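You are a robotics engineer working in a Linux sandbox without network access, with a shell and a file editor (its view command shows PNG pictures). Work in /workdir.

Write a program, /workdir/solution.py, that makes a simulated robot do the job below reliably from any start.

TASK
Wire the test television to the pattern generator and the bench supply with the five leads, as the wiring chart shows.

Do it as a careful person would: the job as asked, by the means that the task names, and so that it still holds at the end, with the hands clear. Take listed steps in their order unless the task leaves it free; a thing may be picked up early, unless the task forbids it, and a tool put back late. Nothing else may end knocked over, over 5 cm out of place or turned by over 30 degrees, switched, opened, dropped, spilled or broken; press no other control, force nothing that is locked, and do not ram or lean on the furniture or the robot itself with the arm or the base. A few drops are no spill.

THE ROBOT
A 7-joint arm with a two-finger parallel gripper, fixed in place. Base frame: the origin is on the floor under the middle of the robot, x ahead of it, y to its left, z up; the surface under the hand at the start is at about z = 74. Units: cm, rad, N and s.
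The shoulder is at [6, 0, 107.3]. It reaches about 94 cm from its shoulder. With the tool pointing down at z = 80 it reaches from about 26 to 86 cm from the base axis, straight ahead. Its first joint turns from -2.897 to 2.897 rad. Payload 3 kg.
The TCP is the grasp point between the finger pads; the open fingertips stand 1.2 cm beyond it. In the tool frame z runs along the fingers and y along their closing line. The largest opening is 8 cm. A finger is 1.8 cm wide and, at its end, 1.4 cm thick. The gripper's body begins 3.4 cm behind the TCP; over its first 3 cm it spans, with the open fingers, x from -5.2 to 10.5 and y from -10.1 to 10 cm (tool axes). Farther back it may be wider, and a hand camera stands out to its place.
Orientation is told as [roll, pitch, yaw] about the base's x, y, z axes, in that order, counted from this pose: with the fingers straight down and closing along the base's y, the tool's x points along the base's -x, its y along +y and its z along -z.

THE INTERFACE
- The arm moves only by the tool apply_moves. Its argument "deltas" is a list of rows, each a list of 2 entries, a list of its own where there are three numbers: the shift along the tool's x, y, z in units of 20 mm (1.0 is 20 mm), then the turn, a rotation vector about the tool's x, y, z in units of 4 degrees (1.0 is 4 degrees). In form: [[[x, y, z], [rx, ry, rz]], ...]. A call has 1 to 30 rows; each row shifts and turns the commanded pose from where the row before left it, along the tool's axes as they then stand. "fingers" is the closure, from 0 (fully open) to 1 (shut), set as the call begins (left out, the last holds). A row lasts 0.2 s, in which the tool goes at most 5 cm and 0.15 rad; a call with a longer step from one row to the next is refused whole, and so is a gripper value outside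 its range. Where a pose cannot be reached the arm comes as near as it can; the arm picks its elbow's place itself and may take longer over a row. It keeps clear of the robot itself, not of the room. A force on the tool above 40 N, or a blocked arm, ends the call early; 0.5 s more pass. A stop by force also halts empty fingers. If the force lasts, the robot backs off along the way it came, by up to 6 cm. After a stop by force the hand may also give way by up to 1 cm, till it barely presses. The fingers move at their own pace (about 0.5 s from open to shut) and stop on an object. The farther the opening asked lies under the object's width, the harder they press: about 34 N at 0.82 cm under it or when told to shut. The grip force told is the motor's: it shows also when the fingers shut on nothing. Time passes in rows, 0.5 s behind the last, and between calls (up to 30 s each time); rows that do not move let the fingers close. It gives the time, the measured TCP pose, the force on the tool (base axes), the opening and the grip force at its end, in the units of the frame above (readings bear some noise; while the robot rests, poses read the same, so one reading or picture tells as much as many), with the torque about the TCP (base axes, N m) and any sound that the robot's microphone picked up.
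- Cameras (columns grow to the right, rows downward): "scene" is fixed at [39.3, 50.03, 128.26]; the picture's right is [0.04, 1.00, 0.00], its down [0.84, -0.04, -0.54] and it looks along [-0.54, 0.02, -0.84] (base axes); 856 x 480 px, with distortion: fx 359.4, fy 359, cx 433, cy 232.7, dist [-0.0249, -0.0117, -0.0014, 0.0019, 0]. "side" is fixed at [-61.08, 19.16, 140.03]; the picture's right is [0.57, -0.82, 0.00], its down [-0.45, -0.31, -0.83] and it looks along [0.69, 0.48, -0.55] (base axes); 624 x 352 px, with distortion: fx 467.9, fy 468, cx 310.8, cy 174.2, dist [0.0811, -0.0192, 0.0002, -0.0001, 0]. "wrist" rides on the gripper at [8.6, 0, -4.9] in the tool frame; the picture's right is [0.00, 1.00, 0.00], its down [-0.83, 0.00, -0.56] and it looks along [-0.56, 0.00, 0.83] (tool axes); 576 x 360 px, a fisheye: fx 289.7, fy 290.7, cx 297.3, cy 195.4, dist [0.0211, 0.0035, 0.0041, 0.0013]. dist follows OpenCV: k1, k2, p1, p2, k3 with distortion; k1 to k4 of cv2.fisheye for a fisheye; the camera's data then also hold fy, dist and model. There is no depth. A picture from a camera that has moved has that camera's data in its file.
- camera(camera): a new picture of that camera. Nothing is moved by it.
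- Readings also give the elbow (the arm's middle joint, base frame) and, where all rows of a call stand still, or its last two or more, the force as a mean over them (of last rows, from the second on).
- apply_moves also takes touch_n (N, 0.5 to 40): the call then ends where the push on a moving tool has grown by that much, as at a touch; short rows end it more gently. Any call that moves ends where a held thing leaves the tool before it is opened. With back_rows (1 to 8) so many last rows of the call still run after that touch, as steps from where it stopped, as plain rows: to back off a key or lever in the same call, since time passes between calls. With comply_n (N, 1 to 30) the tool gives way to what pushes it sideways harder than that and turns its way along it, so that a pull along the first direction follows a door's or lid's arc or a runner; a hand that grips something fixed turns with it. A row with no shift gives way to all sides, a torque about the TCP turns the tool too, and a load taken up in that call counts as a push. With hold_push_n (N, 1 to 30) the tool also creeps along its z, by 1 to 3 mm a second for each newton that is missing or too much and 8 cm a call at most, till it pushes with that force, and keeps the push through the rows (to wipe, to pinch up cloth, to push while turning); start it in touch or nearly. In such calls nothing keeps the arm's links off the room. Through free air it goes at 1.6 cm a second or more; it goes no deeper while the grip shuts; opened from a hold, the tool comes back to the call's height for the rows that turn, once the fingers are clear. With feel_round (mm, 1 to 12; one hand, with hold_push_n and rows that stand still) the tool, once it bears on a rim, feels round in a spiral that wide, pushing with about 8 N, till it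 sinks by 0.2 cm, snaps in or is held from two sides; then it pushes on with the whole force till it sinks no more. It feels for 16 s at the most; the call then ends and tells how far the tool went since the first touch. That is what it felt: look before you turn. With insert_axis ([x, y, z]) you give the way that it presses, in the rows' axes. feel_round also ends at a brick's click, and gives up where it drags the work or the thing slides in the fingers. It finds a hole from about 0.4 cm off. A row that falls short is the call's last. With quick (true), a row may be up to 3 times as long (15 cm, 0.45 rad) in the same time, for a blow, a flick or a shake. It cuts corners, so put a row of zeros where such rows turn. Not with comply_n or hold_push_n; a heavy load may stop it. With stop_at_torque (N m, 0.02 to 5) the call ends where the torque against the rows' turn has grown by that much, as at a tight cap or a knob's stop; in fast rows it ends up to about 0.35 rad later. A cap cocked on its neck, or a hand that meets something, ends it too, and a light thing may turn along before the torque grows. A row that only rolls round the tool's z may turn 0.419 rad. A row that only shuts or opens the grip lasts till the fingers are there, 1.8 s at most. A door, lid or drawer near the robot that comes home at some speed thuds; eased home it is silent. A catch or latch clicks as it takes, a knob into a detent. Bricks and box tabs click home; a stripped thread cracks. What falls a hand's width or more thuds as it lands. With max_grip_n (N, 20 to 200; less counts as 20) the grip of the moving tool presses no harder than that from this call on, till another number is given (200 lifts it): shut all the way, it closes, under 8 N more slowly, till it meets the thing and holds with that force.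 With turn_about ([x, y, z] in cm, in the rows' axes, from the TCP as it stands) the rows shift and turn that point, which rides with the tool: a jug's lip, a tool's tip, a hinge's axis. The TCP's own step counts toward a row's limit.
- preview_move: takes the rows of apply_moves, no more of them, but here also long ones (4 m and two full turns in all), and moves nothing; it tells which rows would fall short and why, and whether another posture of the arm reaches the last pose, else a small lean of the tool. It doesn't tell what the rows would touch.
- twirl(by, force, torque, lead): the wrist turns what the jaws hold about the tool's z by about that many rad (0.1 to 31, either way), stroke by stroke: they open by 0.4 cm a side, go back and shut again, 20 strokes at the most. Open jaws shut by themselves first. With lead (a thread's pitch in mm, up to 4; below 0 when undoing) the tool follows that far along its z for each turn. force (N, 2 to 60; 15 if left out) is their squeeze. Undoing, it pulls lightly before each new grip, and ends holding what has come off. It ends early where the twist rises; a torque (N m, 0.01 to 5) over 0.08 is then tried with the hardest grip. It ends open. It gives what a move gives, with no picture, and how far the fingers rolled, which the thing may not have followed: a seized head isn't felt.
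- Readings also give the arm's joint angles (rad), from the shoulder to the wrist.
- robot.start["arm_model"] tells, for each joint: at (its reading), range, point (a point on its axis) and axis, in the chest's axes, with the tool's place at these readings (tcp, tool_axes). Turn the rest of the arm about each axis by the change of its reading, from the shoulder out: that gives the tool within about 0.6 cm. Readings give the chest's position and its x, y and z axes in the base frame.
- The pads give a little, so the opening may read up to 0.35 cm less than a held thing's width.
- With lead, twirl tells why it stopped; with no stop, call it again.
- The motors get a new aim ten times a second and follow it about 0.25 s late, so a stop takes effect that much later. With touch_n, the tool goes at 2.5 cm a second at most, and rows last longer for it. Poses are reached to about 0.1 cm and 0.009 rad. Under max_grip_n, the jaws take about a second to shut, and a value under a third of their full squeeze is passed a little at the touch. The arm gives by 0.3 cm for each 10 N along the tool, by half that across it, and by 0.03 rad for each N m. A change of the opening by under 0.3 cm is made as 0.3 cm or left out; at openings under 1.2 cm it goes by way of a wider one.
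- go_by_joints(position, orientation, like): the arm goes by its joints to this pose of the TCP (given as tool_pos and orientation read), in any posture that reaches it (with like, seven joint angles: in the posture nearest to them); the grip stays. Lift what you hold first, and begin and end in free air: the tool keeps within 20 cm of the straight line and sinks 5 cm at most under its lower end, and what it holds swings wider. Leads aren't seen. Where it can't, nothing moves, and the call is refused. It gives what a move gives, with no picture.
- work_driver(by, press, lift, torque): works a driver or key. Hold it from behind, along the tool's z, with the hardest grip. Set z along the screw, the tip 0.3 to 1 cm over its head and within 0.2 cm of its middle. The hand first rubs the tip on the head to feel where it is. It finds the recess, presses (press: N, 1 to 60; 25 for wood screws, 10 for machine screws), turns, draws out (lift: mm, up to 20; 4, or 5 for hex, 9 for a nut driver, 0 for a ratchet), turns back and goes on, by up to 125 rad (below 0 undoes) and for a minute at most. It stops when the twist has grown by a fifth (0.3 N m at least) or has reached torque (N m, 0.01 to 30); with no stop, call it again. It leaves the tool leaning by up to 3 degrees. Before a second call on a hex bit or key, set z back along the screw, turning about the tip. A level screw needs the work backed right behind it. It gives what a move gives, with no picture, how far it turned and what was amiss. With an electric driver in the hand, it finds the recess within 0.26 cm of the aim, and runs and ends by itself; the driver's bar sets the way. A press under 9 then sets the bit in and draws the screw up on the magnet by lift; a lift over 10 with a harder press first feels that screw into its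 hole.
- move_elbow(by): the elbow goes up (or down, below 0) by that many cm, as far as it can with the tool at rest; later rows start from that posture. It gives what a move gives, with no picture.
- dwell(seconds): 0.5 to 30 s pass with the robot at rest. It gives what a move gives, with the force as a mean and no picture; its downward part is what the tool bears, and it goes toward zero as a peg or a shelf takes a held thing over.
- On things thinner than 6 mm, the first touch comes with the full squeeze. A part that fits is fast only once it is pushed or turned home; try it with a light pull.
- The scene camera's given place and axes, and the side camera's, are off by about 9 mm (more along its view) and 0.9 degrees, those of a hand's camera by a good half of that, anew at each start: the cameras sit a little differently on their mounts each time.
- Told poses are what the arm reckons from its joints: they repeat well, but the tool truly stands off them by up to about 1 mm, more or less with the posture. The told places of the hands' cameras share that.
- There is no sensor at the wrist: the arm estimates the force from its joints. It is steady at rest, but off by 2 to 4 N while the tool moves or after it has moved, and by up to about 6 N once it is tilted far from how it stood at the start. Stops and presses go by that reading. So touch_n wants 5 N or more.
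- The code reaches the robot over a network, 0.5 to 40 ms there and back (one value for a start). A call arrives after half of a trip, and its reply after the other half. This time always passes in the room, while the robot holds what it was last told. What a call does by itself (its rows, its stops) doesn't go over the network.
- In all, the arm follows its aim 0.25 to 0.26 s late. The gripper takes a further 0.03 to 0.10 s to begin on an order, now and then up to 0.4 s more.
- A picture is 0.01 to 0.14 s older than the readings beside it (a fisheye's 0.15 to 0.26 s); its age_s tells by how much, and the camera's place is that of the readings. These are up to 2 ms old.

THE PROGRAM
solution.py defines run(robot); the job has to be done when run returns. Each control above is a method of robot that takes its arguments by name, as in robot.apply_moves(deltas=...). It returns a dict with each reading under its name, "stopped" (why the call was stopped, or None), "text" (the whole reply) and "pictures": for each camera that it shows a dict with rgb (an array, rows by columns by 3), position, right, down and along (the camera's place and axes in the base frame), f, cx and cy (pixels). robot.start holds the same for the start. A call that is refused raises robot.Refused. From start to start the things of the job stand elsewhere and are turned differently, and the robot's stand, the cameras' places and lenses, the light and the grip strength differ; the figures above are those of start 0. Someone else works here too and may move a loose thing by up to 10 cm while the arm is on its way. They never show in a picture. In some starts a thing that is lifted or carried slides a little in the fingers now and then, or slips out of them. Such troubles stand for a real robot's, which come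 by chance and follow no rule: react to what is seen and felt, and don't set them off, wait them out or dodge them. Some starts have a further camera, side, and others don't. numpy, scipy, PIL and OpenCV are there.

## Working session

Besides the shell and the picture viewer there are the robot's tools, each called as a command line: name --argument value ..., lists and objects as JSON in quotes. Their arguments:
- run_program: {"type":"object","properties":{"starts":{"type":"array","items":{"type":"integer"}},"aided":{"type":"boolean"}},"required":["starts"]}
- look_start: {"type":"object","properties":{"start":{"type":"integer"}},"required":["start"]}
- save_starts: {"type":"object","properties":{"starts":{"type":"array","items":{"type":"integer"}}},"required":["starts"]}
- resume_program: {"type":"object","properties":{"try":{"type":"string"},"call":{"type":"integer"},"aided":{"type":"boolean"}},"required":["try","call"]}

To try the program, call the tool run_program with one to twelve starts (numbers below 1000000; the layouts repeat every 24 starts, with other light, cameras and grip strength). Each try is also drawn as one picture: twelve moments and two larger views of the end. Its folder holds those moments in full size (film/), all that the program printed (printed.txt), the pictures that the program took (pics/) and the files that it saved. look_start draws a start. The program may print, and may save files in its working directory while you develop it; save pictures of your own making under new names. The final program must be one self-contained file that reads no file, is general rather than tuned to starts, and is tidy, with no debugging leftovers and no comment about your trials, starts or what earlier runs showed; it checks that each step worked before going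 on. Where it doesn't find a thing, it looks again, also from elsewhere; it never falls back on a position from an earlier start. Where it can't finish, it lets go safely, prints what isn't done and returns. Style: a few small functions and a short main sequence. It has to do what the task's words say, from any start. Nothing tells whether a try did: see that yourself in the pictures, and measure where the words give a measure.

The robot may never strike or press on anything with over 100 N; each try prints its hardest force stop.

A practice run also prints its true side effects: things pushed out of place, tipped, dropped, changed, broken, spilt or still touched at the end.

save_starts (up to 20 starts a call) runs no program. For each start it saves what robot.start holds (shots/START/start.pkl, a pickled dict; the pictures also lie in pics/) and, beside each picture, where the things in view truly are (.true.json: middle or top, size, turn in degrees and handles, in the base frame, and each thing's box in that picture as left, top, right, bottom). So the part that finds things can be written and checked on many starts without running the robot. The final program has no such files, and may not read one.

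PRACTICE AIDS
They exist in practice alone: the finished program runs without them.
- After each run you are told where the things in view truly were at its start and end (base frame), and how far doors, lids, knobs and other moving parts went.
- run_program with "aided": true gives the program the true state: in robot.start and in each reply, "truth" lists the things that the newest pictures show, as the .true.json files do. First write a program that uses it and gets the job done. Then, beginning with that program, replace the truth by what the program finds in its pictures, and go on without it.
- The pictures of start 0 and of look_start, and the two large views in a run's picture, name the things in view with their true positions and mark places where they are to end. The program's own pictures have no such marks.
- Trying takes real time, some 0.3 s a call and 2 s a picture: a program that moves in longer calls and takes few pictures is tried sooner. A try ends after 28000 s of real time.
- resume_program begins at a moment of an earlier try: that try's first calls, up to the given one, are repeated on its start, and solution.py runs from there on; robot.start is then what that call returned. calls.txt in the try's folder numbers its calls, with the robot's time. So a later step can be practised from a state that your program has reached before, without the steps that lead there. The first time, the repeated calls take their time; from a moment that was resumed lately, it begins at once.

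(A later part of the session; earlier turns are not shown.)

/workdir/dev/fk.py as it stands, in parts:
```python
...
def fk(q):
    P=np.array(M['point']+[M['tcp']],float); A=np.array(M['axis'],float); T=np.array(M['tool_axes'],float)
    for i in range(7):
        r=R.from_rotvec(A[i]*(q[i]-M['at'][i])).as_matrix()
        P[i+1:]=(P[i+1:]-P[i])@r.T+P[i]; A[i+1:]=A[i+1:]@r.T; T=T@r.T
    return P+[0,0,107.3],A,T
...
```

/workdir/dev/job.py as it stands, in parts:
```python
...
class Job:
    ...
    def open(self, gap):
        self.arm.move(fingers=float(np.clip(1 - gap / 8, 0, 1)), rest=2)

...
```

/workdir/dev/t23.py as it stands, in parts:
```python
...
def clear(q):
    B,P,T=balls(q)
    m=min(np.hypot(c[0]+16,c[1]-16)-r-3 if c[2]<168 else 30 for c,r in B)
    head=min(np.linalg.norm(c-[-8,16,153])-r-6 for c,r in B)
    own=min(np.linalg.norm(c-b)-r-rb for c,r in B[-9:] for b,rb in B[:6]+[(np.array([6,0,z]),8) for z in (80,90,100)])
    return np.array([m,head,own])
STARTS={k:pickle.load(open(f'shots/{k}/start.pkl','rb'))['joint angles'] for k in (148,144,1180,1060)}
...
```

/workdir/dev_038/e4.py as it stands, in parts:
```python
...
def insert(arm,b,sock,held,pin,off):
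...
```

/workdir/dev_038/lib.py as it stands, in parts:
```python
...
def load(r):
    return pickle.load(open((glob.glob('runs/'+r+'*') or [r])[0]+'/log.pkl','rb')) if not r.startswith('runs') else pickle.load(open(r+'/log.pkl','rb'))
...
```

```bash
cd /workdir && ls dev v | head -100 && cat dev/core.py
```

```text
dev:
_res.py
base.py
brief.sh
build.sh
cam.py
ch.py
core.py
core_old.py
dbg.py
e1.py
e10.py
e11.py
e12.py
e13.py
e14.py
e2.py
e3.py
e4.py
e4lib.py
e5.py
e6.py
e7.py
e8.py
e8b.py
e9.py
ev.py
final.py
fk.py
ins.py
job.py
job_009.py
last.sh
lib.py
mkres.sh
mont.py
ov.py
pic.py
pitch.py
plan.py
pre.py
res.py
see.py
skew.py
sub.py
t1.py
t10.py
t11.py
t12.py
t13.py
t14.py
t15.py
t16.py
t16a.py
t17.py
t18.py
t19.py
t2.py
t20.py
t21.py
t22.py
t23.py
t3.py
t4.py
t5.py
t6.py
t7.py
t8.py
t9.py

v:
chart_check.png
close.pkl
close_r.pkl
final_039.py
m.png
pole.png
pole2.png
pole3.png
scene_0.png
scene_12.png
scene_18.png
scene_6.png
side_0.png
side_16.png
side_8.png
t13.pkl
t13b.pkl
"""Wires the test television to the pattern generator and the bench supply.

The hand camera first finds the sockets. Then each round looks at the mat, weighs what can be done and does one step:
it rakes a plug away from the boxes, lays it in a free place, or plugs it in. A last look checks every socket.
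Lengths are in cm and angles in rad.
"""
from collections import namedtuple

import cv2
import numpy as np
from scipy import ndimage
from scipy.optimize import least_squares
from scipy.spatial.transform import Rotation

# The wiring chart: each lead's two sockets, as a box and a count of sockets to the left of that box's reference one
# (12 V on the supply, the white audio socket on the generator and on the television).
CHART = {"blue": (("supply", 0), ("television", 4)),
         "black": (("generator", 3), ("television", 2)),
         "yellow": (("generator", 1), ("television", 1)),
         "white": (("generator", 0), ("television", 0)),
         "red": (("generator", -1), ("television", -1))}

TABLE = 74.0
SOCKET_Z = TABLE + 4.5
PITCH = 3.7  # from one socket to the next
RING = 0.95  # radius of a socket's coloured ring
FACING = -1j  # the direction towards the panels
UP = np.array([0.0, 0.0, 1.0])
SHOULDER = np.array([6.0, 0.0, 107.3])
TOOL_DOWN = np.diag([-1.0, 1.0, -1.0])
STILL = [[0, 0, 0], [0, 0, 0]]


# ---------------------------------------------------------------- The arm and its camera

def turn(rotvec):
    return Rotation.from_rotvec(rotvec).as_matrix()


def heading(yaw):
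    return np.array([np.cos(yaw), np.sin(yaw), 0.0])


def unit(z):
    return z / abs(z)


def wrap(angle):
    return (angle + np.pi) % (2 * np.pi) - np.pi


def tool_axes(pose):
    return Rotation.from_euler("xyz", pose[3:]).as_matrix() @ TOOL_DOWN


def make_pose(pos, roll, pitch, yaw):
    """Six numbers, with the yaw counted the way the wrist can turn there."""
    middle = np.arctan2(pos[1], pos[0]) + np.pi / 4
    return np.r_[pos, roll, pitch, middle + wrap(yaw - middle)]


class View:
    """A picture of the hand camera with its place corrected by the mount error."""

    def __init__(self, picture, mount, balance=None):
        self.picture = picture
        self.K = np.array([[picture["f"], 0, picture["cx"]], [0, picture["fy"], picture["cy"]], [0, 0, 1.0]])
        self.dist = np.array(picture["dist"], float)
        self.log = np.log(picture["rgb"].astype(np.float32) + 8)
        if balance is None:
            blueness = self.log[..., 2] - self.log[..., 0]
            mat = np.median(self.log[blueness > np.percentile(blueness, 70)], axis=0)
            balance = mat - mat.mean() - np.float32([-0.24, 0.04, 0.20])
        self.balance = balance
        self.log -= balance
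        self.fingertips = np.inf  # the row below which the fingers are in the picture
        self.mounted(mount)

    def mounted(self, mount):
        told = np.array([self.picture[k] for k in ("right", "down", "along")], float)
        self.eye = self.picture["position"] + mount[:3] @ told
        self.axes = turn(mount[3:]) @ told
        return self

    def project(self, points):
        c = (np.asarray(points, float) - self.eye) @ self.axes.T
        r = np.hypot(c[..., 0], c[..., 1]) + 1e-9
        angle = np.arctan2(r, c[..., 2])
        scale = angle * np.polyval([*self.dist[::-1], 1], angle ** 2) / r
        return c[..., :2] * scale[..., None] * self.K.diagonal()[:2] + self.K[:2, 2]

    def rays(self, pixels):
        flat = cv2.fisheye.undistortPoints(np.reshape(pixels, (-1, 1, 2)).astype(float), self.K, self.dist)[:, 0]
        rays = np.c_[flat, np.ones(len(flat))] @ self.axes
        return rays / np.linalg.norm(rays, axis=1, keepdims=True)

    def sees(self, points, margin=3):
        uv = self.project(points)
        return np.all((uv > margin) & (uv < np.array(self.log.shape[1::-1]) - 1 - margin), axis=-1)

    def sample(self, points, image=None):
        """Log colours at a two-dimensional array of points in space."""
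        uv = self.project(points).astype(np.float32)
        return cv2.remap(self.log if image is None else image, uv, None, cv2.INTER_LINEAR, borderMode=cv2.BORDER_REPLICATE)


def grid(centre, across, down, width, height, step):
    a, b = np.meshgrid(np.arange(-width / 2, width / 2 + 1e-6, step), np.arange(-height / 2, height / 2 + 1e-6, step))
    return np.asarray(centre, float) + a[..., None] * across + b[..., None] * down


def blur(image, sigma):
    return cv2.GaussianBlur(image, (0, 0), sigma)


def peaks(score, size, least):
    return np.argwhere((score == ndimage.maximum_filter(score, size)) & (score > least))


class Arm:
    """Moves to poses in the base frame and keeps track of the commanded pose."""

    def __init__(self, robot):
        self.robot = robot
        self.mount = np.zeros(6)
        self.balance = None
        self.heard = ""
        self.read(robot.start)
        self.aim = self.pose
        self.settled = True

    def read(self, reply):
        self.reply = reply
        self.pose = make_pose(reply["tool_pos"], *reply["orientation"])
        self.gap = reply["finger_gap"]
        self.heard += " ".join(line for line in reply["text"].splitlines() if line.startswith("heard"))

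    def move(self, pose=None, step=3.0, rest=0, **options):
        """Goes straight to a pose; returns False if it did not get there."""
        pose = self.aim if pose is None else pose
        way = pose - self.aim
        path = np.linspace(self.aim, pose, int(max(np.linalg.norm(way[:3]) / step, np.linalg.norm(way[3:]) / 0.11)) + 2)
        rows = [[((b - a)[:3] @ tool_axes(a) / 2).tolist(),
                 (np.degrees(Rotation.from_matrix(tool_axes(a).T @ tool_axes(b)).as_rotvec()) / 4).tolist()]
                for a, b in zip(path, path[1:])] + [STILL] * rest
        for first in range(0, len(rows), 30):
            self.read(self.robot.apply_moves(deltas=rows[first:first + 30], **options))
            if self.reply["stopped"]:
                break
        miss = self.pose - pose
        arrived = not self.reply["stopped"] and np.linalg.norm(miss[:3]) < 0.35 and np.linalg.norm(miss[3:]) < 0.03
        self.aim = pose if arrived else self.pose
        self.settled = arrived and rest > 0
        return arrived

    def shift(self, by, **options):
        return self.move(self.aim + np.r_[by, 0, 0, 0], **options)

    def settle_at(self, pose):
        """Goes to a pose, and once more if the readings show it off; returns False if it did not get there."""
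        self.move(pose, step=1.5, rest=1)
        if not self.reply["stopped"] and np.linalg.norm((self.pose - pose)[:3]) > 0.15:
            note("  settle", (self.pose - pose)[:3])
            self.aim = self.pose
            self.move(pose, step=1.5, rest=1)
        return self.settled

    def twist(self):
        """How far the elbow has swung out of the arm's upright plane."""
        return abs(self.reply["joint angles"][2])

    def straighten_elbow(self):
        if self.twist() > 0.6:
            self.read(self.robot.move_elbow(by=10))
            self.settled = False
            note("  elbow", self.reply["joint angles"], self.reply["stopped"], self.pose - self.aim)

    def unwind(self, bearing):
        """Goes by the joints to the plain posture at a bearing; edges round towards it while there is no such way."""
        def high_at(angle):
            return make_pose(SHOULDER + 46 * heading(angle) + 4.8 * UP, 0, 0, angle)

        pose, like = high_at(bearing).tolist(), [bearing, -0.29, 0, 2.26, 0, 1.18, 0]
        for _ in range(6):
            try:
                self.read(self.robot.go_by_joints(position=pose[:3], orientation=pose[3:], like=like))
                self.aim, self.settled = self.pose, False
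                note("  unwind", self.reply["joint angles"])
                return
            except self.robot.Refused:
                now = np.arctan2(self.pose[1], self.pose[0] - SHOULDER[0])
                self.move(make_pose(self.pose[:3], 0, 0, now))
                self.move(high_at(now + np.clip(bearing - now, -0.2, 0.2)))
                self.straighten_elbow()

    def look(self):
        """A picture of the hand camera, taken at rest because it lags behind the readings."""
        if not self.settled:
            self.move(rest=2)
        if np.linalg.norm((self.pose - self.aim)[:3]) > 0.2:
            self.aim = self.pose
        view = View(self.robot.camera(camera="wrist")["pictures"]["wrist"], self.mount, self.balance)
        view.fingertips = view.project(self.pose[:3] + tool_axes(self.pose) @ [1.1, 0, 1.3])[1]
        return view


# ---------------------------------------------------------------- Finding the sockets

def cord_heading(view):
    """Direction across the red and yellow cords, away from the robot, or None if none is in view."""
    points = grid([0, 0, TABLE + 0.3], heading(0), heading(np.pi / 2), 160, 160, 0.3)
    log = blur(view.sample(points), 0.7)
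    warm = log[..., 0] - log[..., 2]
    ground = ndimage.median_filter(warm, 11)
    labels, count = ndimage.label((warm > 0) & (ground < -0.2) & view.sees(points)
                                  & (np.linalg.norm(points[..., :2], axis=-1) < 80), np.ones((3, 3)))
    cords = [p for p in (points[labels == k + 1][:, :2] for k in range(count)) if np.ptp(p, axis=0).max() > 6]
    if not cords:
        return None
    across = np.linalg.eigh(sum(np.cov(p.T) * len(p) for p in cords))[1][:, 0]
    across *= np.sign(across @ np.vstack(cords).mean(0))
    return np.arctan2(across[1], across[0])


def find_triples(view, yaw):
    """The white rings that stand between a yellow and a red one: generator first, then television."""
    ahead, left = heading(yaw), heading(yaw + np.pi / 2)
    points = grid(75 * ahead - 10 * left + SOCKET_Z * UP, left, ahead, 110, 50, 0.2)
    r, g, b = np.moveaxis(view.sample(points), -1, 0)
    yellow, red, white = [(blur(m, 2.5) - blur(m, 8)) * view.sees(points) for m in (g - b, r - g, np.minimum(r, b))]
    triples = []
    for y in peaks(yellow, 9, 0.12):
        for q in peaks(red, 9, 0.12):
            span = points[tuple(y)] - points[tuple(q)]
            line = ndimage.map_coordinates(white, np.linspace(y, q, 5).T, order=1)
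            score = min(yellow[tuple(y)], red[tuple(q)], line[2] - max(line[1], line[3]))
            if abs(np.linalg.norm(span) - 2 * PITCH) < 0.9 and span @ left > 1.6 * PITCH and score > 0.12:
                triples.append((score, points[tuple(q)] + span / 2, span / np.linalg.norm(span)))
    pairs = [(a[0] + b[0], a[1], b[1]) for a in triples for b in triples
             if 18 < (a[1] - b[1]) @ a[2] < 45 and all(np.linalg.norm(np.cross(a[1] - b[1], t[2])) < 4 for t in (a, b))]
    return max(pairs, key=lambda p: p[0])[1:] if pairs else None


def measure_ring(view, centre, left, reach):
    """Pixel of the middle of the socket ring within reach of centre, or None."""
    step = 0.05
    points = grid(centre, -left, -UP, 2 * reach + 3, 2 * reach + 3, step)
    patch = blur(view.sample(points), 1.5)
    a, b = np.meshgrid(*[np.arange(-23, 24) * step] * 2)
    r = np.hypot(a, b) + 1e-9
    band = np.exp(-0.5 * ((r - RING) / 0.06) ** 2)
    drop = sum(cv2.filter2D(np.gradient(patch, step, axis=axis), -1, -band / band.sum() * c / r) for axis, c in ((1, a), (0, b)))
    drop = np.maximum(drop, 0)
    score = np.linalg.norm(drop, axis=-1) * (np.linalg.norm(points - centre, axis=-1) < reach)
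    best = np.unravel_index(score.argmax(), score.shape)
    angles, radii = np.linspace(0, 2 * np.pi, 48, endpoint=False), np.arange(0.7, 1.3, 0.01)
    rim = np.outer(np.cos(angles), left) + np.outer(np.sin(angles), UP)
    spokes = points[best] + radii[:, None] * rim[:, None]
    if score[best] < 0.6 or not view.sees(spokes).all():
        return None
    slope = ndimage.gaussian_filter1d(np.exp(view.sample(spokes)) @ drop[best], 4, axis=1, order=1)
    edge = rim * radii[slope.argmin(1), None]
    fit = least_squares(lambda x: np.linalg.norm(edge - x[0] * left - x[1] * UP, axis=1) - x[2], [0, 0, RING],
                        loss="cauchy", f_scale=0.03)
    if np.mean(np.abs(fit.fun) < 0.06) < 0.8:
        return None
    return view.project(points[best] + fit.x[0] * left + fit.x[1] * UP)


# The sockets of each box whose rings stand out from the panel.
RINGS = {"supply": (0, 1), "generator": (2, 1, 0, -1), "television": (4, 1, 0, -1, -2)}


class Bench:
    """The row of panels. A place is a complex number: cm to the left along them, plus 1j per cm in front of them."""

    def __init__(self, origins, yaw):
        self.origins, self.yaw = origins, yaw
        self.ahead, self.left = heading(yaw), heading(yaw + np.pi / 2)
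        self.origin = origins["generator"] * [1, 1, 0] + TABLE * UP
        self.wall = self.mouth(("television", 0)).real - 22

    def socket(self, box, number):
        return self.origins[box] + number * PITCH * self.left

    def mouth(self, socket):
        return self.place(self.socket(*socket))

    def spot(self, place, height):
        return (self.origin + np.multiply.outer(np.real(place), self.left)
                - np.multiply.outer(np.imag(place), self.ahead) + np.multiply.outer(height, UP))

    def place(self, point):
        return (point - self.origin) @ (self.left - 1j * self.ahead)

    def pose(self, place, height, way=FACING, tilt=0.0, roll=0.0):
        """The hand pointing along way, with the fingertips swung forward by tilt."""
        return make_pose(self.spot(place, height), roll, -tilt, self.yaw + np.angle(way / FACING))


def calibrate(views, bench):
    """Fits the places of the boxes and the camera's mount error to the rings seen in several views."""
    def unpack(x):
        for view in views:
            view.mounted(x[:6])
        return Bench(dict(zip(RINGS, x[7:].reshape(3, 3))), x[6])

    def misfit(x):
        fitted = unpack(x)
        pixels = [view.project(fitted.socket(*ring)) - pixel for view, ring, pixel in seen]
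        return np.r_[np.ravel(pixels), (x - first) * weights]

    x = first = np.r_[np.zeros(6), bench.yaw, np.ravel([bench.origins[box] for box in RINGS])]
    weights = np.r_[[0.5] * 3, [30] * 3, [0.1] * 10]
    for reach in (1.6, 0.6):
        bench, seen = unpack(x), []
        for view in views:
            for ring in [(box, number) for box in RINGS for number in RINGS[box]]:
                ray = bench.socket(*ring) - view.eye
                if np.linalg.norm(ray) < min(30, 2 * ray @ bench.ahead) and view.sees(bench.socket(*ring)):
                    pixel = measure_ring(view, bench.socket(*ring), bench.left, reach)
                    if pixel is not None:
                        seen.append((view, ring, pixel))
        if any(len({id(view) for view, ring, _ in seen if ring[0] == box}) < 2 for box in RINGS):
            return None
        fit = least_squares(misfit, x, loss="soft_l1", f_scale=0.5)
        x = fit.x
    error = np.median(np.abs(fit.fun[:2 * len(seen)]))
    note("calib", len(seen), round(error, 2), x[:3], np.degrees(x[3:7]))
    return (unpack(x), x[:6]) if error < 0.8 else None


def find_bench(arm):
    """Looks round from a safe height till the generator and the television are in view."""
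    first = cord_heading(View(arm.robot.start["pictures"]["wrist"], arm.mount))
    first = np.arctan2(arm.pose[1], arm.pose[0]) if first is None else first
    yaws = first - np.copysign(1, first) * np.array([0.0, 0.3, -0.3, 0.7, -0.7, 1.1, -1.1, 1.5, -1.5, 1.9, 2.3])
    for yaw in yaws[abs(yaws) < 2.0]:
        if arm.twist() > 0.3:
            arm.unwind(yaw - 0.2)
        arm.move(make_pose(46 * heading(yaw - 0.2) + (TABLE + 30) * UP, 0, -0.25, yaw), rest=1, fingers=0.0)
        view = arm.look()
        found = find_triples(view, yaw)
        if found:
            arm.balance = view.balance
            generator, television = found
            left = (generator - television) / np.linalg.norm(generator - television)
            origins = {"supply": generator + 5 * PITCH * left, "generator": generator, "television": television}
            return Bench(origins, np.arctan2(-left[0], left[1]))
    return None


# Where the hand looks at the rings from: along, in front of and above the panels, then yaw, tilt and roll in degrees.
SURVEY = [(17, 6, 14, 0, 25, 0), (12, 8, 15, 35, 5, 0), (4, 6, 14, 0, 25, 20), (0, 6, 13, -35, 20, 0),
          (-10, 8, 16, 0, 10, -20), (-20, 6, 13, 30, 25, 0), (-24, 5, 12, 0, 25, 0), (-29, 7, 14, -35, 5, 0)]


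def survey(arm):
    """The bench, measured from close by, or None if it was not found."""
    for attempt in range(3):
        bench = find_bench(arm)
        if bench is None:
            return None
        views = []
        arm.move(bench.pose(15 + 12j, 22, tilt=0.25))
        for s, d, h, *angles in SURVEY:
            yaw, tilt, roll = np.radians(angles)
            arm.move(bench.pose(complex(s, d + attempt), h + attempt, FACING * np.exp(1j * yaw), tilt, roll), rest=1)
            arm.straighten_elbow()
            views.append(arm.look())
        arm.shift(8 * UP - 8 * bench.ahead)
        result = calibrate(views, bench)
        if result:
            bench, arm.mount = result
            return bench
    return None
```

```bash
cd /workdir && cat dev/t23.py dev/fk.py dev/e13.py dev/e14.py dev/build.sh
```

```text
import sys; sys.path.insert(0,'dev')
from fk import *
def balls(q):
    P,A,T=fk(q); B=[]
    for t in np.linspace(0,1,6): B.append((P[1]+(P[2]-P[1])*t,7))
    B+= [(P[3],8)]
    fa=A[4]; side=A[5]
    for t in np.linspace(0.62,1,4): B.append((P[4]-fa*38.4*t,6))
    for sgn in (SIDE,):
        for t in np.linspace(0,0.55,5): B.append((P[4]-fa*38.4*t+sgn*side*8,3.5))
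    B+=[(P[4],6),(P[4]+SIDE*side*6,6),(P[6]+A[6]*-10,6),(P[6],5)]
    for x,y,z in [(0,0,-7),(0,7,-7),(0,-7,-7),(0,0,-1),(8.6,0,-5)]: B.append((P[7]+np.array([x,y,z])@T,3.8))
    return B,P,T
def clear(q):
    B,P,T=balls(q)
    m=min(np.hypot(c[0]+16,c[1]-16)-r-3 if c[2]<168 else 30 for c,r in B)
    head=min(np.linalg.norm(c-[-8,16,153])-r-6 for c,r in B)
    own=min(np.linalg.norm(c-b)-r-rb for c,r in B[-9:] for b,rb in B[:6]+[(np.array([6,0,z]),8) for z in (80,90,100)])
    return np.array([m,head,own])
STARTS={k:pickle.load(open(f'shots/{k}/start.pkl','rb'))['joint angles'] for k in (148,144,1180,1060)}
if __name__=='__main__':
    for SIDE in (1,-1): print(SIDE,[clear(q)[0].round(1) for q in list(STARTS.values())+[[1.35,-0.46,0.78,2.37,0.35,1.13,-0.29],[0.71,-0.83,1.08,2.21,0.72,1.44,-0.58],[0.44,-1.11,1.1,2.18,0.92,1.65,-0.75],[0.45,-1.35,1.14,2.52,1.06,1.5,0.19],[-0.12,-1.63,1.53,1.89,1.77,1.3,-0.46]]])
import pickle,numpy as np,glob
from scipy.spatial.transform import Rotation as R
np.set_printoptions(precision=1,suppress=True,linewidth=200)
M=pickle.load(open('/workdir/shots/148/start.pkl','rb'))['arm_model']
def fk(q):
    P=np.array(M['point']+[M['tcp']],float); A=np.array(M['axis'],float); T=np.array(M['tool_axes'],float)
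    for i in range(7):
        r=R.from_rotvec(A[i]*(q[i]-M['at'][i])).as_matrix()
        P[i+1:]=(P[i+1:]-P[i])@r.T+P[i]; A[i+1:]=A[i+1:]@r.T; T=T@r.T
    return P+[0,0,107.3],A,T
if __name__=='__main__':
    for tag,q in [('start148',M['at']),('start1180',[0.96,-0.74,1.06,2.35,0.66,1.29,1.67]),('start1060',[1.09,-0.68,0.91,2.38,0.55,1.27,1.7]),('turned',[1.35,-0.46,0.78,2.37,0.35,1.13,-0.29]),('turned148',[1.49,-0.38,0.76,2.41,0.3,1.03,0.26]),('b1',[0.71,-0.83,1.08,2.21,0.72,1.44,-0.58]),('b2',[0.44,-1.11,1.1,2.18,0.92,1.65,-0.75]),('b3',[0.13,-1.43,1.03,2.15,1.13,1.93,-0.88]),('b4',[-0.21,-1.6,0.96,2.14,1.23,2.09,-0.95]),('b5',[0.45,-1.35,1.14,2.52,1.06,1.5,0.19]),('b6',[-0.12,-1.63,1.53,1.89,1.77,1.3,-0.46])]+[(k,pickle.load(open(f'/workdir/shots/{k}/start.pkl','rb'))['joint angles']) for k in (1056,1032,1080,1108,1200,1224,4)]:
        P,A,T=fk(q); print(tag,np.round(q,2).tolist(),'elbow',P[3],'wrist',P[4],'tcp',P[7])

_read=Arm.read; SHORT=[]
def read(self,reply):
    _read(self,reply); note(np.round(self.pose[:3]),np.round(np.degrees(self.pose[3:])),np.array(reply['joint angles']),(reply['stopped'] or '')[:150], [l[:200] for l in reply['text'].split('\n') if 'short' in l or 'reach' in l])
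    SHORT.append('short by' in reply['text'])
Arm.read=read
def main(robot):
    arm=Arm(robot); bench=survey(arm)
    print('yaw',bench and round(np.degrees(bench.yaw),1),'short moves',sum(SHORT),'pictures',len(LOG),'j3',arm.reply['joint angles'][2])

def main(robot):
    arm=Arm(robot)
    def show(tag): print(tag,np.round(arm.pose[:3]),np.round(np.degrees(arm.pose[3:])),np.array(arm.reply['joint angles']),np.round(arm.reply['elbow']),arm.reply['stopped'],'short by' in arm.reply['text'])
    def home(b):
        try:
            arm.read(robot.go_by_joints(position=(SHOULDER+46*heading(b)+4.8*UP).tolist(),orientation=[0,0,b],like=[b,-0.29,0,2.26,0,1.18,0])); arm.aim=arm.pose; show('home %.1f'%b); return True
        except robot.Refused as e: print('refused',b,str(e)[:300])
    show('start')
    b=float(np.arctan2(arm.pose[1],arm.pose[0]-6))
    if not home(1.3) and not home(b):
        arm.move(make_pose(arm.pose[:3],0,0,b-0.5)); show('turned')
        for k in range(2):
            arm.read(robot.move_elbow(by=15)); show('elbow')
        home(1.3)
cd /workdir; cat dev/core.py dev/see.py dev/plan.py dev/job.py dev/dbg.py $1 > solution.py; python -c "import ast;ast.parse(open('solution.py').read())"
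```

```bash
cd /workdir && python dev/fk.py && python dev/t23.py && python - <<'E'
import pickle
s=pickle.load(open('shots/148/start.pkl','rb'))
print(s['arm_model'])
for k in (148,144,1180,1060):
    s=pickle.load(open(f'shots/{k}/start.pkl','rb')); print(k,s['tool_pos'],s['orientation'],s['joint angles'],s['elbow'])
E
```

```text
start148 [1.06, -0.67, 1.11, 2.39, 0.65, 1.18, 1.79] elbow [ -8.6 -11.  134.4] wrist [-21.6  25.1 125.8] tcp [-23.6  33.7 105.1]
start1180 [0.96, -0.74, 1.06, 2.35, 0.66, 1.29, 1.67] elbow [-10.4 -10.9 133.4] wrist [-19.1  27.1 128.7] tcp [-19.9  35.7 107.9]
start1060 [1.09, -0.68, 0.91, 2.38, 0.55, 1.27, 1.7] elbow [ -7.1 -11.1 135.1] wrist [-16.3  26.8 130.4] tcp [-17.5  35.5 109.7]
turned [1.35, -0.46, 0.78, 2.37, 0.35, 1.13, -0.29] elbow [ -1.6  -7.3 138.2] wrist [-17.3  27.5 129. ] tcp [-20.4  35.9 108.4]
turned148 [1.49, -0.38, 0.76, 2.41, 0.3, 1.03, 0.26] elbow [ -0.2  -5.7 138.9] wrist [-19.6  25.9 126. ] tcp [-23.7  33.8 105.3]
b1 [0.71, -0.83, 1.08, 2.21, 0.72, 1.44, -0.58] elbow [-14.4  -8.  131.5] wrist [-17.2  31.2 132.9] tcp [-16.8  40.1 112.3]
b2 [0.44, -1.11, 1.1, 2.18, 0.92, 1.65, -0.75] elbow [-21.2  -4.7 124.7] wrist [-16.1  33.4 132.7] tcp [-13.2  41.7 111.9]
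b3 [0.13, -1.43, 1.03, 2.15, 1.13, 1.93, -0.88] elbow [-25.4   3.  115.9] wrist [-12.9  36.3 132.6] tcp [ -8.2  43.7 111.9]
b4 [-0.21, -1.6, 0.96, 2.14, 1.23, 2.09, -0.95] elbow [-23.6  13.2 111.1] wrist [ -4.5  40.  132.6] tcp [  2.3  45.6 111.9]
b5 [0.45, -1.35, 1.14, 2.52, 1.06, 1.5, 0.19] elbow [-24.3  -6.3 117.6] wrist [-10.2  29.8 123.6] tcp [ -3.6  39.1 104.3]
b6 [-0.12, -1.63, 1.53, 1.89, 1.77, 1.3, -0.46] elbow [-24.4  12.  105.8] wrist [-15.6  50.2 107.6] tcp [-11.7  64.9  91. ]
1056 [0.77, -0.25, 1.01, 2.26, 0.24, 1.02, 1.64] elbow [ -1.5   2.5 139. ] wrist [ -5.9  39.3 125.9] tcp [ -6.4  48.1 105.2]
1032 [0.72, -0.34, 0.99, 2.18, 0.31, 1.17, 1.56] elbow [ -3.3   1.  138.6] wrist [ -5.3  39.4 130.7] tcp [ -5.3  48.2 110. ]
1080 [0.89, -0.37, 0.78, 2.22, 0.28, 1.2, 1.54] elbow [ -2.3  -1.1 138.9] wrist [ -3.4  37.7 132.4] tcp [ -3.1  46.5 111.7]
1108 [0.9, -0.21, 0.81, 2.28, 0.18, 1.01, 1.6] elbow [  0.7   2.9 139.4] wrist [ -1.8  39.7 125.9] tcp [ -2.   48.4 105.1]
1200 [1.66, -0.37, 0.23, 2.41, 0.09, 1.09, 1.84] elbow [  4.5  -4.2 139.7] wrist [ -6.3  32.2 129.3] tcp [ -8.6  40.7 108.6]
1224 [1.22, -0.09, 0.42, 2.25, 0.04, 0.97, 1.61] elbow [  4.5   5.7 139.4] wrist [  2.5  41.9 124.5] tcp [  2.2  50.7 103.8]
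4 [1.1, -0.38, 0.45, 2.4, 0.18, 1.09, 1.44] elbow [  0.6  -2.7 139.4] wrist [  4.2  35.  129. ] tcp [  5.4  43.7 108.3]
1 [np.float64(1.7), np.float64(2.6), np.float64(2.5), np.float64(0.5), np.float64(-0.9), np.float64(-0.1), np.float64(-0.1), np.float64(0.3), np.float64(-1.7)]
-1 [np.float64(-2.0), np.float64(0.3), np.float64(-0.7), np.float64(1.7), np.float64(1.7), np.float64(-0.7), np.float64(-3.7), np.float64(-0.9), np.float64(-1.7)]
{'at': [1.06064, -0.66864, 1.11055, 2.38569, 0.64525, 1.17688, 1.78669], 'range': [[-2.86234, 2.86234], [-1.72788, 1.72788], [-2.86234, 2.86234], [0.10472, 3.03687], [-2.86234, 2.86234], [-0.57596, 3.12414], [-3.64774, 2.07694]], 'point': [[6.0, 0.0, 0.0], [6.0, 0.0, 0.0], [-3.56, -17.1, 24.8], [-8.61, -10.98, 27.07], [-21.65, 25.06, 18.49], [-21.65, 25.06, 18.49], [-23.56, 33.67, 7.8]], 'axis': [[0.0, 0.0, 1.0], [-0.8727, 0.4883, 0.0], [-0.3027, -0.541, 0.7847], [-0.7309, -0.3967, -0.5554], [-0.1993, 0.9024, -0.3821], [-0.9765, -0.2155, 0.0005], [-0.0009, 0.0017, -1.0]], 'slides': [False, False, False, False, False, False, False], 'tcp': [-23.57, 33.69, -2.2], 'tool_axes': [[-1.0, -0.0013, 0.0009], [-0.0013, 1.0, 0.0017], [-0.0009, 0.0017, -1.0]]}
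148 [-23.55, 33.69, 105.08] [0.002, 0.0, 0.002] [1.061, -0.668, 1.11, 2.386, 0.646, 1.176, 1.787] [-8.59, -11.0, 134.4]
144 [-19.76, 36.02, 112.37] [0.0, 0.0, 0.0] [0.991, -0.723, 0.977, 2.271, 0.593, 1.368, 1.695] [-9.3, -10.91, 134.12]
1180 [-20.26, 35.71, 108.06] [0.0, 0.0, 0.0] [0.965, -0.742, 1.063, 2.346, 0.661, 1.286, 1.672] [-10.41, -11.0, 133.29]
1060 [-17.51, 35.38, 109.61] [0.0, 0.0, 0.0] [1.094, -0.682, 0.911, 2.382, 0.548, 1.269, 1.702] [-7.1, -11.22, 135.02]
```

```bash
cd /workdir && cat > dev/t24.py <<'E'
import sys; sys.path.insert(0,'dev')
import t23; from t23 import *
t23.SIDE=1
np.set_printoptions(precision=2,suppress=True,linewidth=200)
def along(a,b,n=10):
    a,b=np.array(a,float),np.array(b,float)
    C=[];Pp=[]
    for t in np.linspace(0,1,n+1):
        q=a+(b-a)*t; C.append(clear(q)); Pp.append(fk(q)[0])
    C=np.array(C);Pp=np.array(Pp); tcp=Pp[:,7]
    d=tcp[-1]-tcp[0]; s=np.clip((tcp-tcp[0])@d/(d@d+1e-9),0,1); off=np.linalg.norm(tcp-tcp[0]-s[:,None]*d,axis=1).max()
    sink=min(tcp[0,2],tcp[-1,2])-tcp[:,2].min()
    return C,off,sink,Pp
def report(path):
    for a,b in zip(path,path[1:]):
        C,off,sink,Pp=along(a,b,16)
        print(np.array(b),'mast',C[1:,0].min().round(1),'head',C[1:,1].min().round(1),'own',C[1:,2].min().round(1),'off',off.round(1),'sink',sink.round(1),'tcp',Pp[-1,7].round(0),'minx',Pp[...,0].min().round(0),'miny',Pp[...,1].min().round(0),'maxz',Pp[...,2].max().round(0))
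if __name__=='__main__':
    vias=[[1.2,-0.6,1.6,2.3,0.6,1.2,0.8],[1.4,-1.1,1.2,1.7,0.6,1.8,0.4],[1.4,-1.1,0,1.8,0,2.4,0],[1.3,-0.29,0,2.26,0,1.18,0]]
    for k,q in STARTS.items():
        print(k); report([q]+vias[:1])
    report(vias)
E
python dev/t24.py
```

```text
148
[ 1.2 -0.6  1.6  2.3  0.6  1.2  0.8] mast 1.8 head 12.3 own 27.8 off 2.1 sink 0.0 tcp [-37.  13.  95.] minx -40.0 miny -17.0 maxz 134.0
144
[ 1.2 -0.6  1.6  2.3  0.6  1.2  0.8] mast 2.5 head 9.6 own 28.8 off 3.4 sink 0.0 tcp [-37.  13.  95.] minx -40.0 miny -17.0 maxz 134.0
1180
[ 1.2 -0.6  1.6  2.3  0.6  1.2  0.8] mast 2.4 head 11.7 own 28.4 off 2.9 sink 0.0 tcp [-37.  13.  95.] minx -40.0 miny -18.0 maxz 133.0
1060
[ 1.2 -0.6  1.6  2.3  0.6  1.2  0.8] mast 1.1 head 9.1 own 27.2 off 3.3 sink 0.0 tcp [-37.  13.  95.] minx -40.0 miny -18.0 maxz 135.0
[ 1.4 -1.1  1.2  1.7  0.6  1.8  0.4] mast 10.7 head 22.7 own 29.9 off 4.6 sink 0.0 tcp [-45.  -3. 120.] minx -47.0 miny -28.0 maxz 138.0
[ 1.4 -1.1  0.   1.8  0.   2.4  0. ] mast 1.9 head -0.2 own 23.2 off 10.8 sink 0.0 tcp [  7.   4. 143.] minx -47.0 miny -28.0 maxz 164.0
[ 1.3  -0.29  0.    2.26  0.    1.18  0.  ] mast 9.8 head -0.3 own 23.6 off 8.1 sink 0.0 tcp [ 18.  44. 112.] minx 1.0 miny -28.0 maxz 164.0
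```

```bash
cd /workdir && cat > dev/t25.py <<'E'
import sys; sys.path.insert(0,'dev')
import pickle, numpy as np
from scipy.spatial.transform import Rotation as R
from scipy.optimize import differential_evolution
np.set_printoptions(precision=2,suppress=True,linewidth=200)
M=pickle.load(open('/workdir/shots/148/start.pkl','rb'))['arm_model']
def rot(a,t):
    K=np.zeros(a.shape[:-1]+(3,3)); K[...,0,1]=-a[...,2];K[...,0,2]=a[...,1];K[...,1,0]=a[...,2];K[...,1,2]=-a[...,0];K[...,2,0]=-a[...,1];K[...,2,1]=a[...,0]
    return np.eye(3)+np.sin(t)[:,None,None]*K+(1-np.cos(t))[:,None,None]*K@K
def FK(Q):
    n=len(Q); P=np.tile(np.array(M['point']+[M['tcp']],float),(n,1,1)); A=np.tile(np.array(M['axis'],float),(n,1,1)); T=np.tile(np.array(M['tool_axes'],float),(n,1,1))
    for i in range(7):
        r=rot(A[:,i]/np.linalg.norm(A[:,i],axis=1,keepdims=True),Q[:,i]-M['at'][i]).transpose(0,2,1)
        P[:,i+1:]=(P[:,i+1:]-P[:,i:i+1])@r+P[:,i:i+1]; A[:,i+1:]=A[:,i+1:]@r; T=T@r
    return P+[0,0,107.3],A,T
def CL(Q):
    P,A,T=FK(Q); B=[];Rr=[]
    def add(c,r): B.append(c);Rr.append(r)
    for t in np.linspace(0,1,6): add(P[:,1]+(P[:,2]-P[:,1])*t,7)
    add(P[:,3],8); fa=A[:,4]; side=A[:,5]
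    for t in np.linspace(0.62,1,4): add(P[:,4]-fa*38.4*t,6)
    for t in np.linspace(0,0.55,5): add(P[:,4]-fa*38.4*t+side*8,3.5)
    add(P[:,4],6);add(P[:,4]+side*6,6);add(P[:,6]-A[:,6]*10,6);add(P[:,6],5)
    for v in [(0,0,-7),(0,7,-7),(0,-7,-7),(0,0,-1),(8.6,0,-5)]: add(P[:,7]+np.array(v)@T,3.8)
    B=np.stack(B,1);Rr=np.array(Rr)
    m=np.where(B[...,2]<172,np.hypot(B[...,0]+16,B[...,1]-16)-Rr-3,30).min(1)
    head=(np.linalg.norm(B-[-9,16,153],axis=-1)-Rr-7).min(1)
    O=np.concatenate([B[:,:6],np.tile([[6,0,z] for z in (80,90,100)],(len(Q),1,1))],1)
    own=(np.linalg.norm(B[:,-9:,None]-O[:,None],axis=-1)-Rr[-9:,None]-7.5).min((1,2))
    return np.c_[m,head,own],P,B
STARTS=[pickle.load(open(f'shots/{k}/start.pkl','rb'))['joint angles'] for k in (148,144,1180,1060)]
END=[np.array([b,-0.29,0,2.26,0,1.18,0]) for b in (1.2,)]
def leg(a,b,n=14):
    Q=np.linspace(a,b,n+1); C,P,B=CL(Q); tcp=P[:,7]
    d=tcp[-1]-tcp[0]; s=np.clip((tcp-tcp[0])@d/(d@d+1e-9),0,1); off=np.linalg.norm(tcp-tcp[0]-s[:,None]*d,axis=1).max()
    return C,off,min(tcp[0,2],tcp[-1,2])-tcp[:,2].min(),B
def cost(x,show=False):
    V=list(x.reshape(-1,7)); c=0; worst=30
    legs=[(s,V[0],True) for s in STARTS]+[(a,b,False) for a,b in zip(V,V[1:]+END)]
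    for a,b,first in legs:
        C,off,sink,B=leg(np.array(a),b); m=C.min(1)
        if first: need=np.minimum(m[0]+np.arange(len(m))*0.7,8)
        else: need=8
        c+=np.maximum(need-m,0).max()**2*(1 if first else 2)
        c+=max(off-12,0)**2+max(sink-2,0)**2+max(-40-B[...,0].min(),0)**2+max(-33-B[...,1].min(),0)**2+max(100-B[...,2].min(),0)**2+max(B[...,2].max()-165,0)**2
        c+=0.3*np.abs(b-a).max()
        if show: print(b,'clear',C[1:].min(0),'off %.1f sink %.1f'%(off,sink),'min',B.min((0,1)).round(),'max',B.max((0,1)).round(),'tcp',FK(b[None])[0][0,7].round())
    return c
if __name__=='__main__':
    n=int(sys.argv[1]); seed=int(sys.argv[2])
    bounds=[(-0.8,2.3),(-1.5,0.5),(-0.6,2.3),(0.6,2.85),(-1.5,2),(0.3,2.9),(-1.5,1.9)]*n
    r=differential_evolution(cost,bounds,seed=seed,maxiter=150,popsize=8,tol=1e-3,polish=False,strategy='randtobest1bin',recombination=0.9)
    print(n,seed,round(r.fun,1)); cost(r.x.round(1),True)
E
nproc; for a in "2 0" "2 1" "2 2" "3 0"; do OMP_NUM_THREADS=1 timeout 550 python dev/t25.py $a > /tmp/o_${a// /_}.txt & done; wait; cat /tmp/o_2_*.txt /tmp/o_3_0.txt
```

```text
2
2 0 198.0
[ 0.7  0.5 -0.5  1.9  0.8  2.9  0.3] clear [-3.59  0.19 18.46] off 10.9 sink 0.0 min [-32. -17. 104.] max [ 61.  47. 147.] tcp [ 37.  20. 115.]
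[ 0.7  0.5 -0.5  1.9  0.8  2.9  0.3] clear [-4.11 -2.11 18.46] off 8.9 sink 0.0 min [-28. -17. 104.] max [ 61.  47. 148.] tcp [ 37.  20. 115.]
[ 0.7  0.5 -0.5  1.9  0.8  2.9  0.3] clear [-3.9  -1.09 18.46] off 9.8 sink 0.0 min [-29. -18. 104.] max [ 61.  47. 147.] tcp [ 37.  20. 115.]
[ 0.7  0.5 -0.5  1.9  0.8  2.9  0.3] clear [-3.55 -0.62 18.46] off 7.9 sink 0.0 min [-26. -18. 104.] max [ 61.  46. 147.] tcp [ 37.  20. 115.]
[ 0.2 -0.1  0.   1.6  0.6  2.6  0.8] clear [15.19 10.93 18.81] off 1.4 sink 0.0 min [  3.  -1. 104.] max [ 61.  26. 155.] tcp [ 34.  16. 135.]
[ 1.2  -0.29  0.    2.26  0.    1.18  0.  ] clear [14.89  8.3  25.67] off 4.6 sink 0.0 min [  1.  -8. 107.] max [ 51.  46. 155.] tcp [ 23.  43. 112.]
2 1 197.9
[ 0.6  0.5 -0.5  1.9  0.8  2.9  0.7] clear [-3.54  0.25 18.46] off 12.4 sink 0.0 min [-32. -17. 104.] max [ 63.  47. 147.] tcp [ 39.  17. 115.]
[ 0.6  0.5 -0.5  1.9  0.8  2.9  0.7] clear [-3.97 -2.14 18.46] off 10.2 sink 0.0 min [-28. -17. 104.] max [ 63.  47. 148.] tcp [ 39.  17. 115.]
[ 0.6  0.5 -0.5  1.9  0.8  2.9  0.7] clear [-3.96 -0.79 18.46] off 11.1 sink 0.0 min [-29. -18. 104.] max [ 63.  47. 147.] tcp [ 39.  17. 115.]
[ 0.6  0.5 -0.5  1.9  0.8  2.9  0.7] clear [-3.72 -0.59 18.46] off 9.3 sink 0.0 min [-26. -18. 104.] max [ 63.  46. 147.] tcp [ 39.  17. 115.]
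[ 0.3 -0.2 -0.5  1.9  0.2  2.  -0.2] clear [13.98 10.84 19.11] off 1.3 sink 0.0 min [  0. -13. 104.] max [ 63.  22. 148.] tcp [ 44.  -4. 121.]
[ 1.2  -0.29  0.    2.26  0.    1.18  0.  ] clear [14.29  8.3  25.69] off 9.3 sink 0.0 min [ -0. -13. 107.] max [ 55.  46. 148.] tcp [ 23.  43. 112.]
2 2 197.9
[ 0.7  0.5 -0.5  1.9  0.8  2.9  0.6] clear [-3.59  0.19 18.46] off 10.9 sink 0.0 min [-32. -17. 104.] max [ 61.  47. 147.] tcp [ 37.  20. 115.]
[ 0.7  0.5 -0.5  1.9  0.8  2.9  0.6] clear [-4.11 -2.11 18.46] off 8.9 sink 0.0 min [-28. -17. 104.] max [ 61.  47. 148.] tcp [ 37.  20. 115.]
[ 0.7  0.5 -0.5  1.9  0.8  2.9  0.6] clear [-3.9  -1.09 18.46] off 9.8 sink 0.0 min [-29. -18. 104.] max [ 61.  47. 147.] tcp [ 37.  20. 115.]
[ 0.7  0.5 -0.5  1.9  0.8  2.9  0.6] clear [-3.55 -0.62 18.46] off 7.9 sink 0.0 min [-26. -18. 104.] max [ 61.  46. 147.] tcp [ 37.  20. 115.]
[ 0.7 -0.  -0.   1.9  1.2  2.5  0.5] clear [17.2  12.08 19.  ] off 2.1 sink 0.0 min [  6.  -0. 104.] max [ 61.  43. 148.] tcp [ 21.  36. 131.]
[ 1.2  -0.29  0.    2.26  0.    1.18  0.  ] clear [14.89  8.3  26.54] off 4.8 sink 0.5 min [  3.  -8. 107.] max [ 42.  46. 148.] tcp [ 23.  43. 112.]
3 0 198.3
[ 0.7  0.5 -0.6  2.   1.   2.8  0.7] clear [-3.75  0.49 20.48] off 12.1 sink 0.0 min [-32. -17. 103.] max [ 61.  47. 147.] tcp [ 38.  20. 112.]
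[ 0.7  0.5 -0.6  2.   1.   2.8  0.7] clear [-3.86 -2.33 20.48] off 10.0 sink 0.0 min [-28. -17. 103.] max [ 61.  47. 147.] tcp [ 38.  20. 112.]
[ 0.7  0.5 -0.6  2.   1.   2.8  0.7] clear [-4.03 -0.66 20.48] off 11.0 sink 0.0 min [-29. -18. 103.] max [ 61.  47. 147.] tcp [ 38.  20. 112.]
[ 0.7  0.5 -0.6  2.   1.   2.8  0.7] clear [-3.87 -0.66 20.48] off 9.1 sink 0.0 min [-26. -18. 103.] max [ 61.  46. 147.] tcp [ 38.  20. 112.]
[ 0.4 -0.  -0.1  2.3  0.9  2.2  0.7] clear [17.2  12.08 20.1 ] off 0.4 sink 0.0 min [  6.  -0. 103.] max [ 61.  29. 145.] tcp [ 29.  25. 113.]
[ 0.9 -0.7 -0.2  2.6  0.1  1.5  0.1] clear [15.44 11.42 12.21] off 2.4 sink 0.7 min [ -7. -16. 107.] max [ 49.  29. 147.] tcp [ 26.  20. 110.]
[ 1.2  -0.29  0.    2.26  0.    1.18  0.  ] clear [14.89  8.3  13.24] off 2.4 sink 0.0 min [ -7. -16. 107.] max [ 33.  46. 148.] tcp [ 23.  43. 112.]
```

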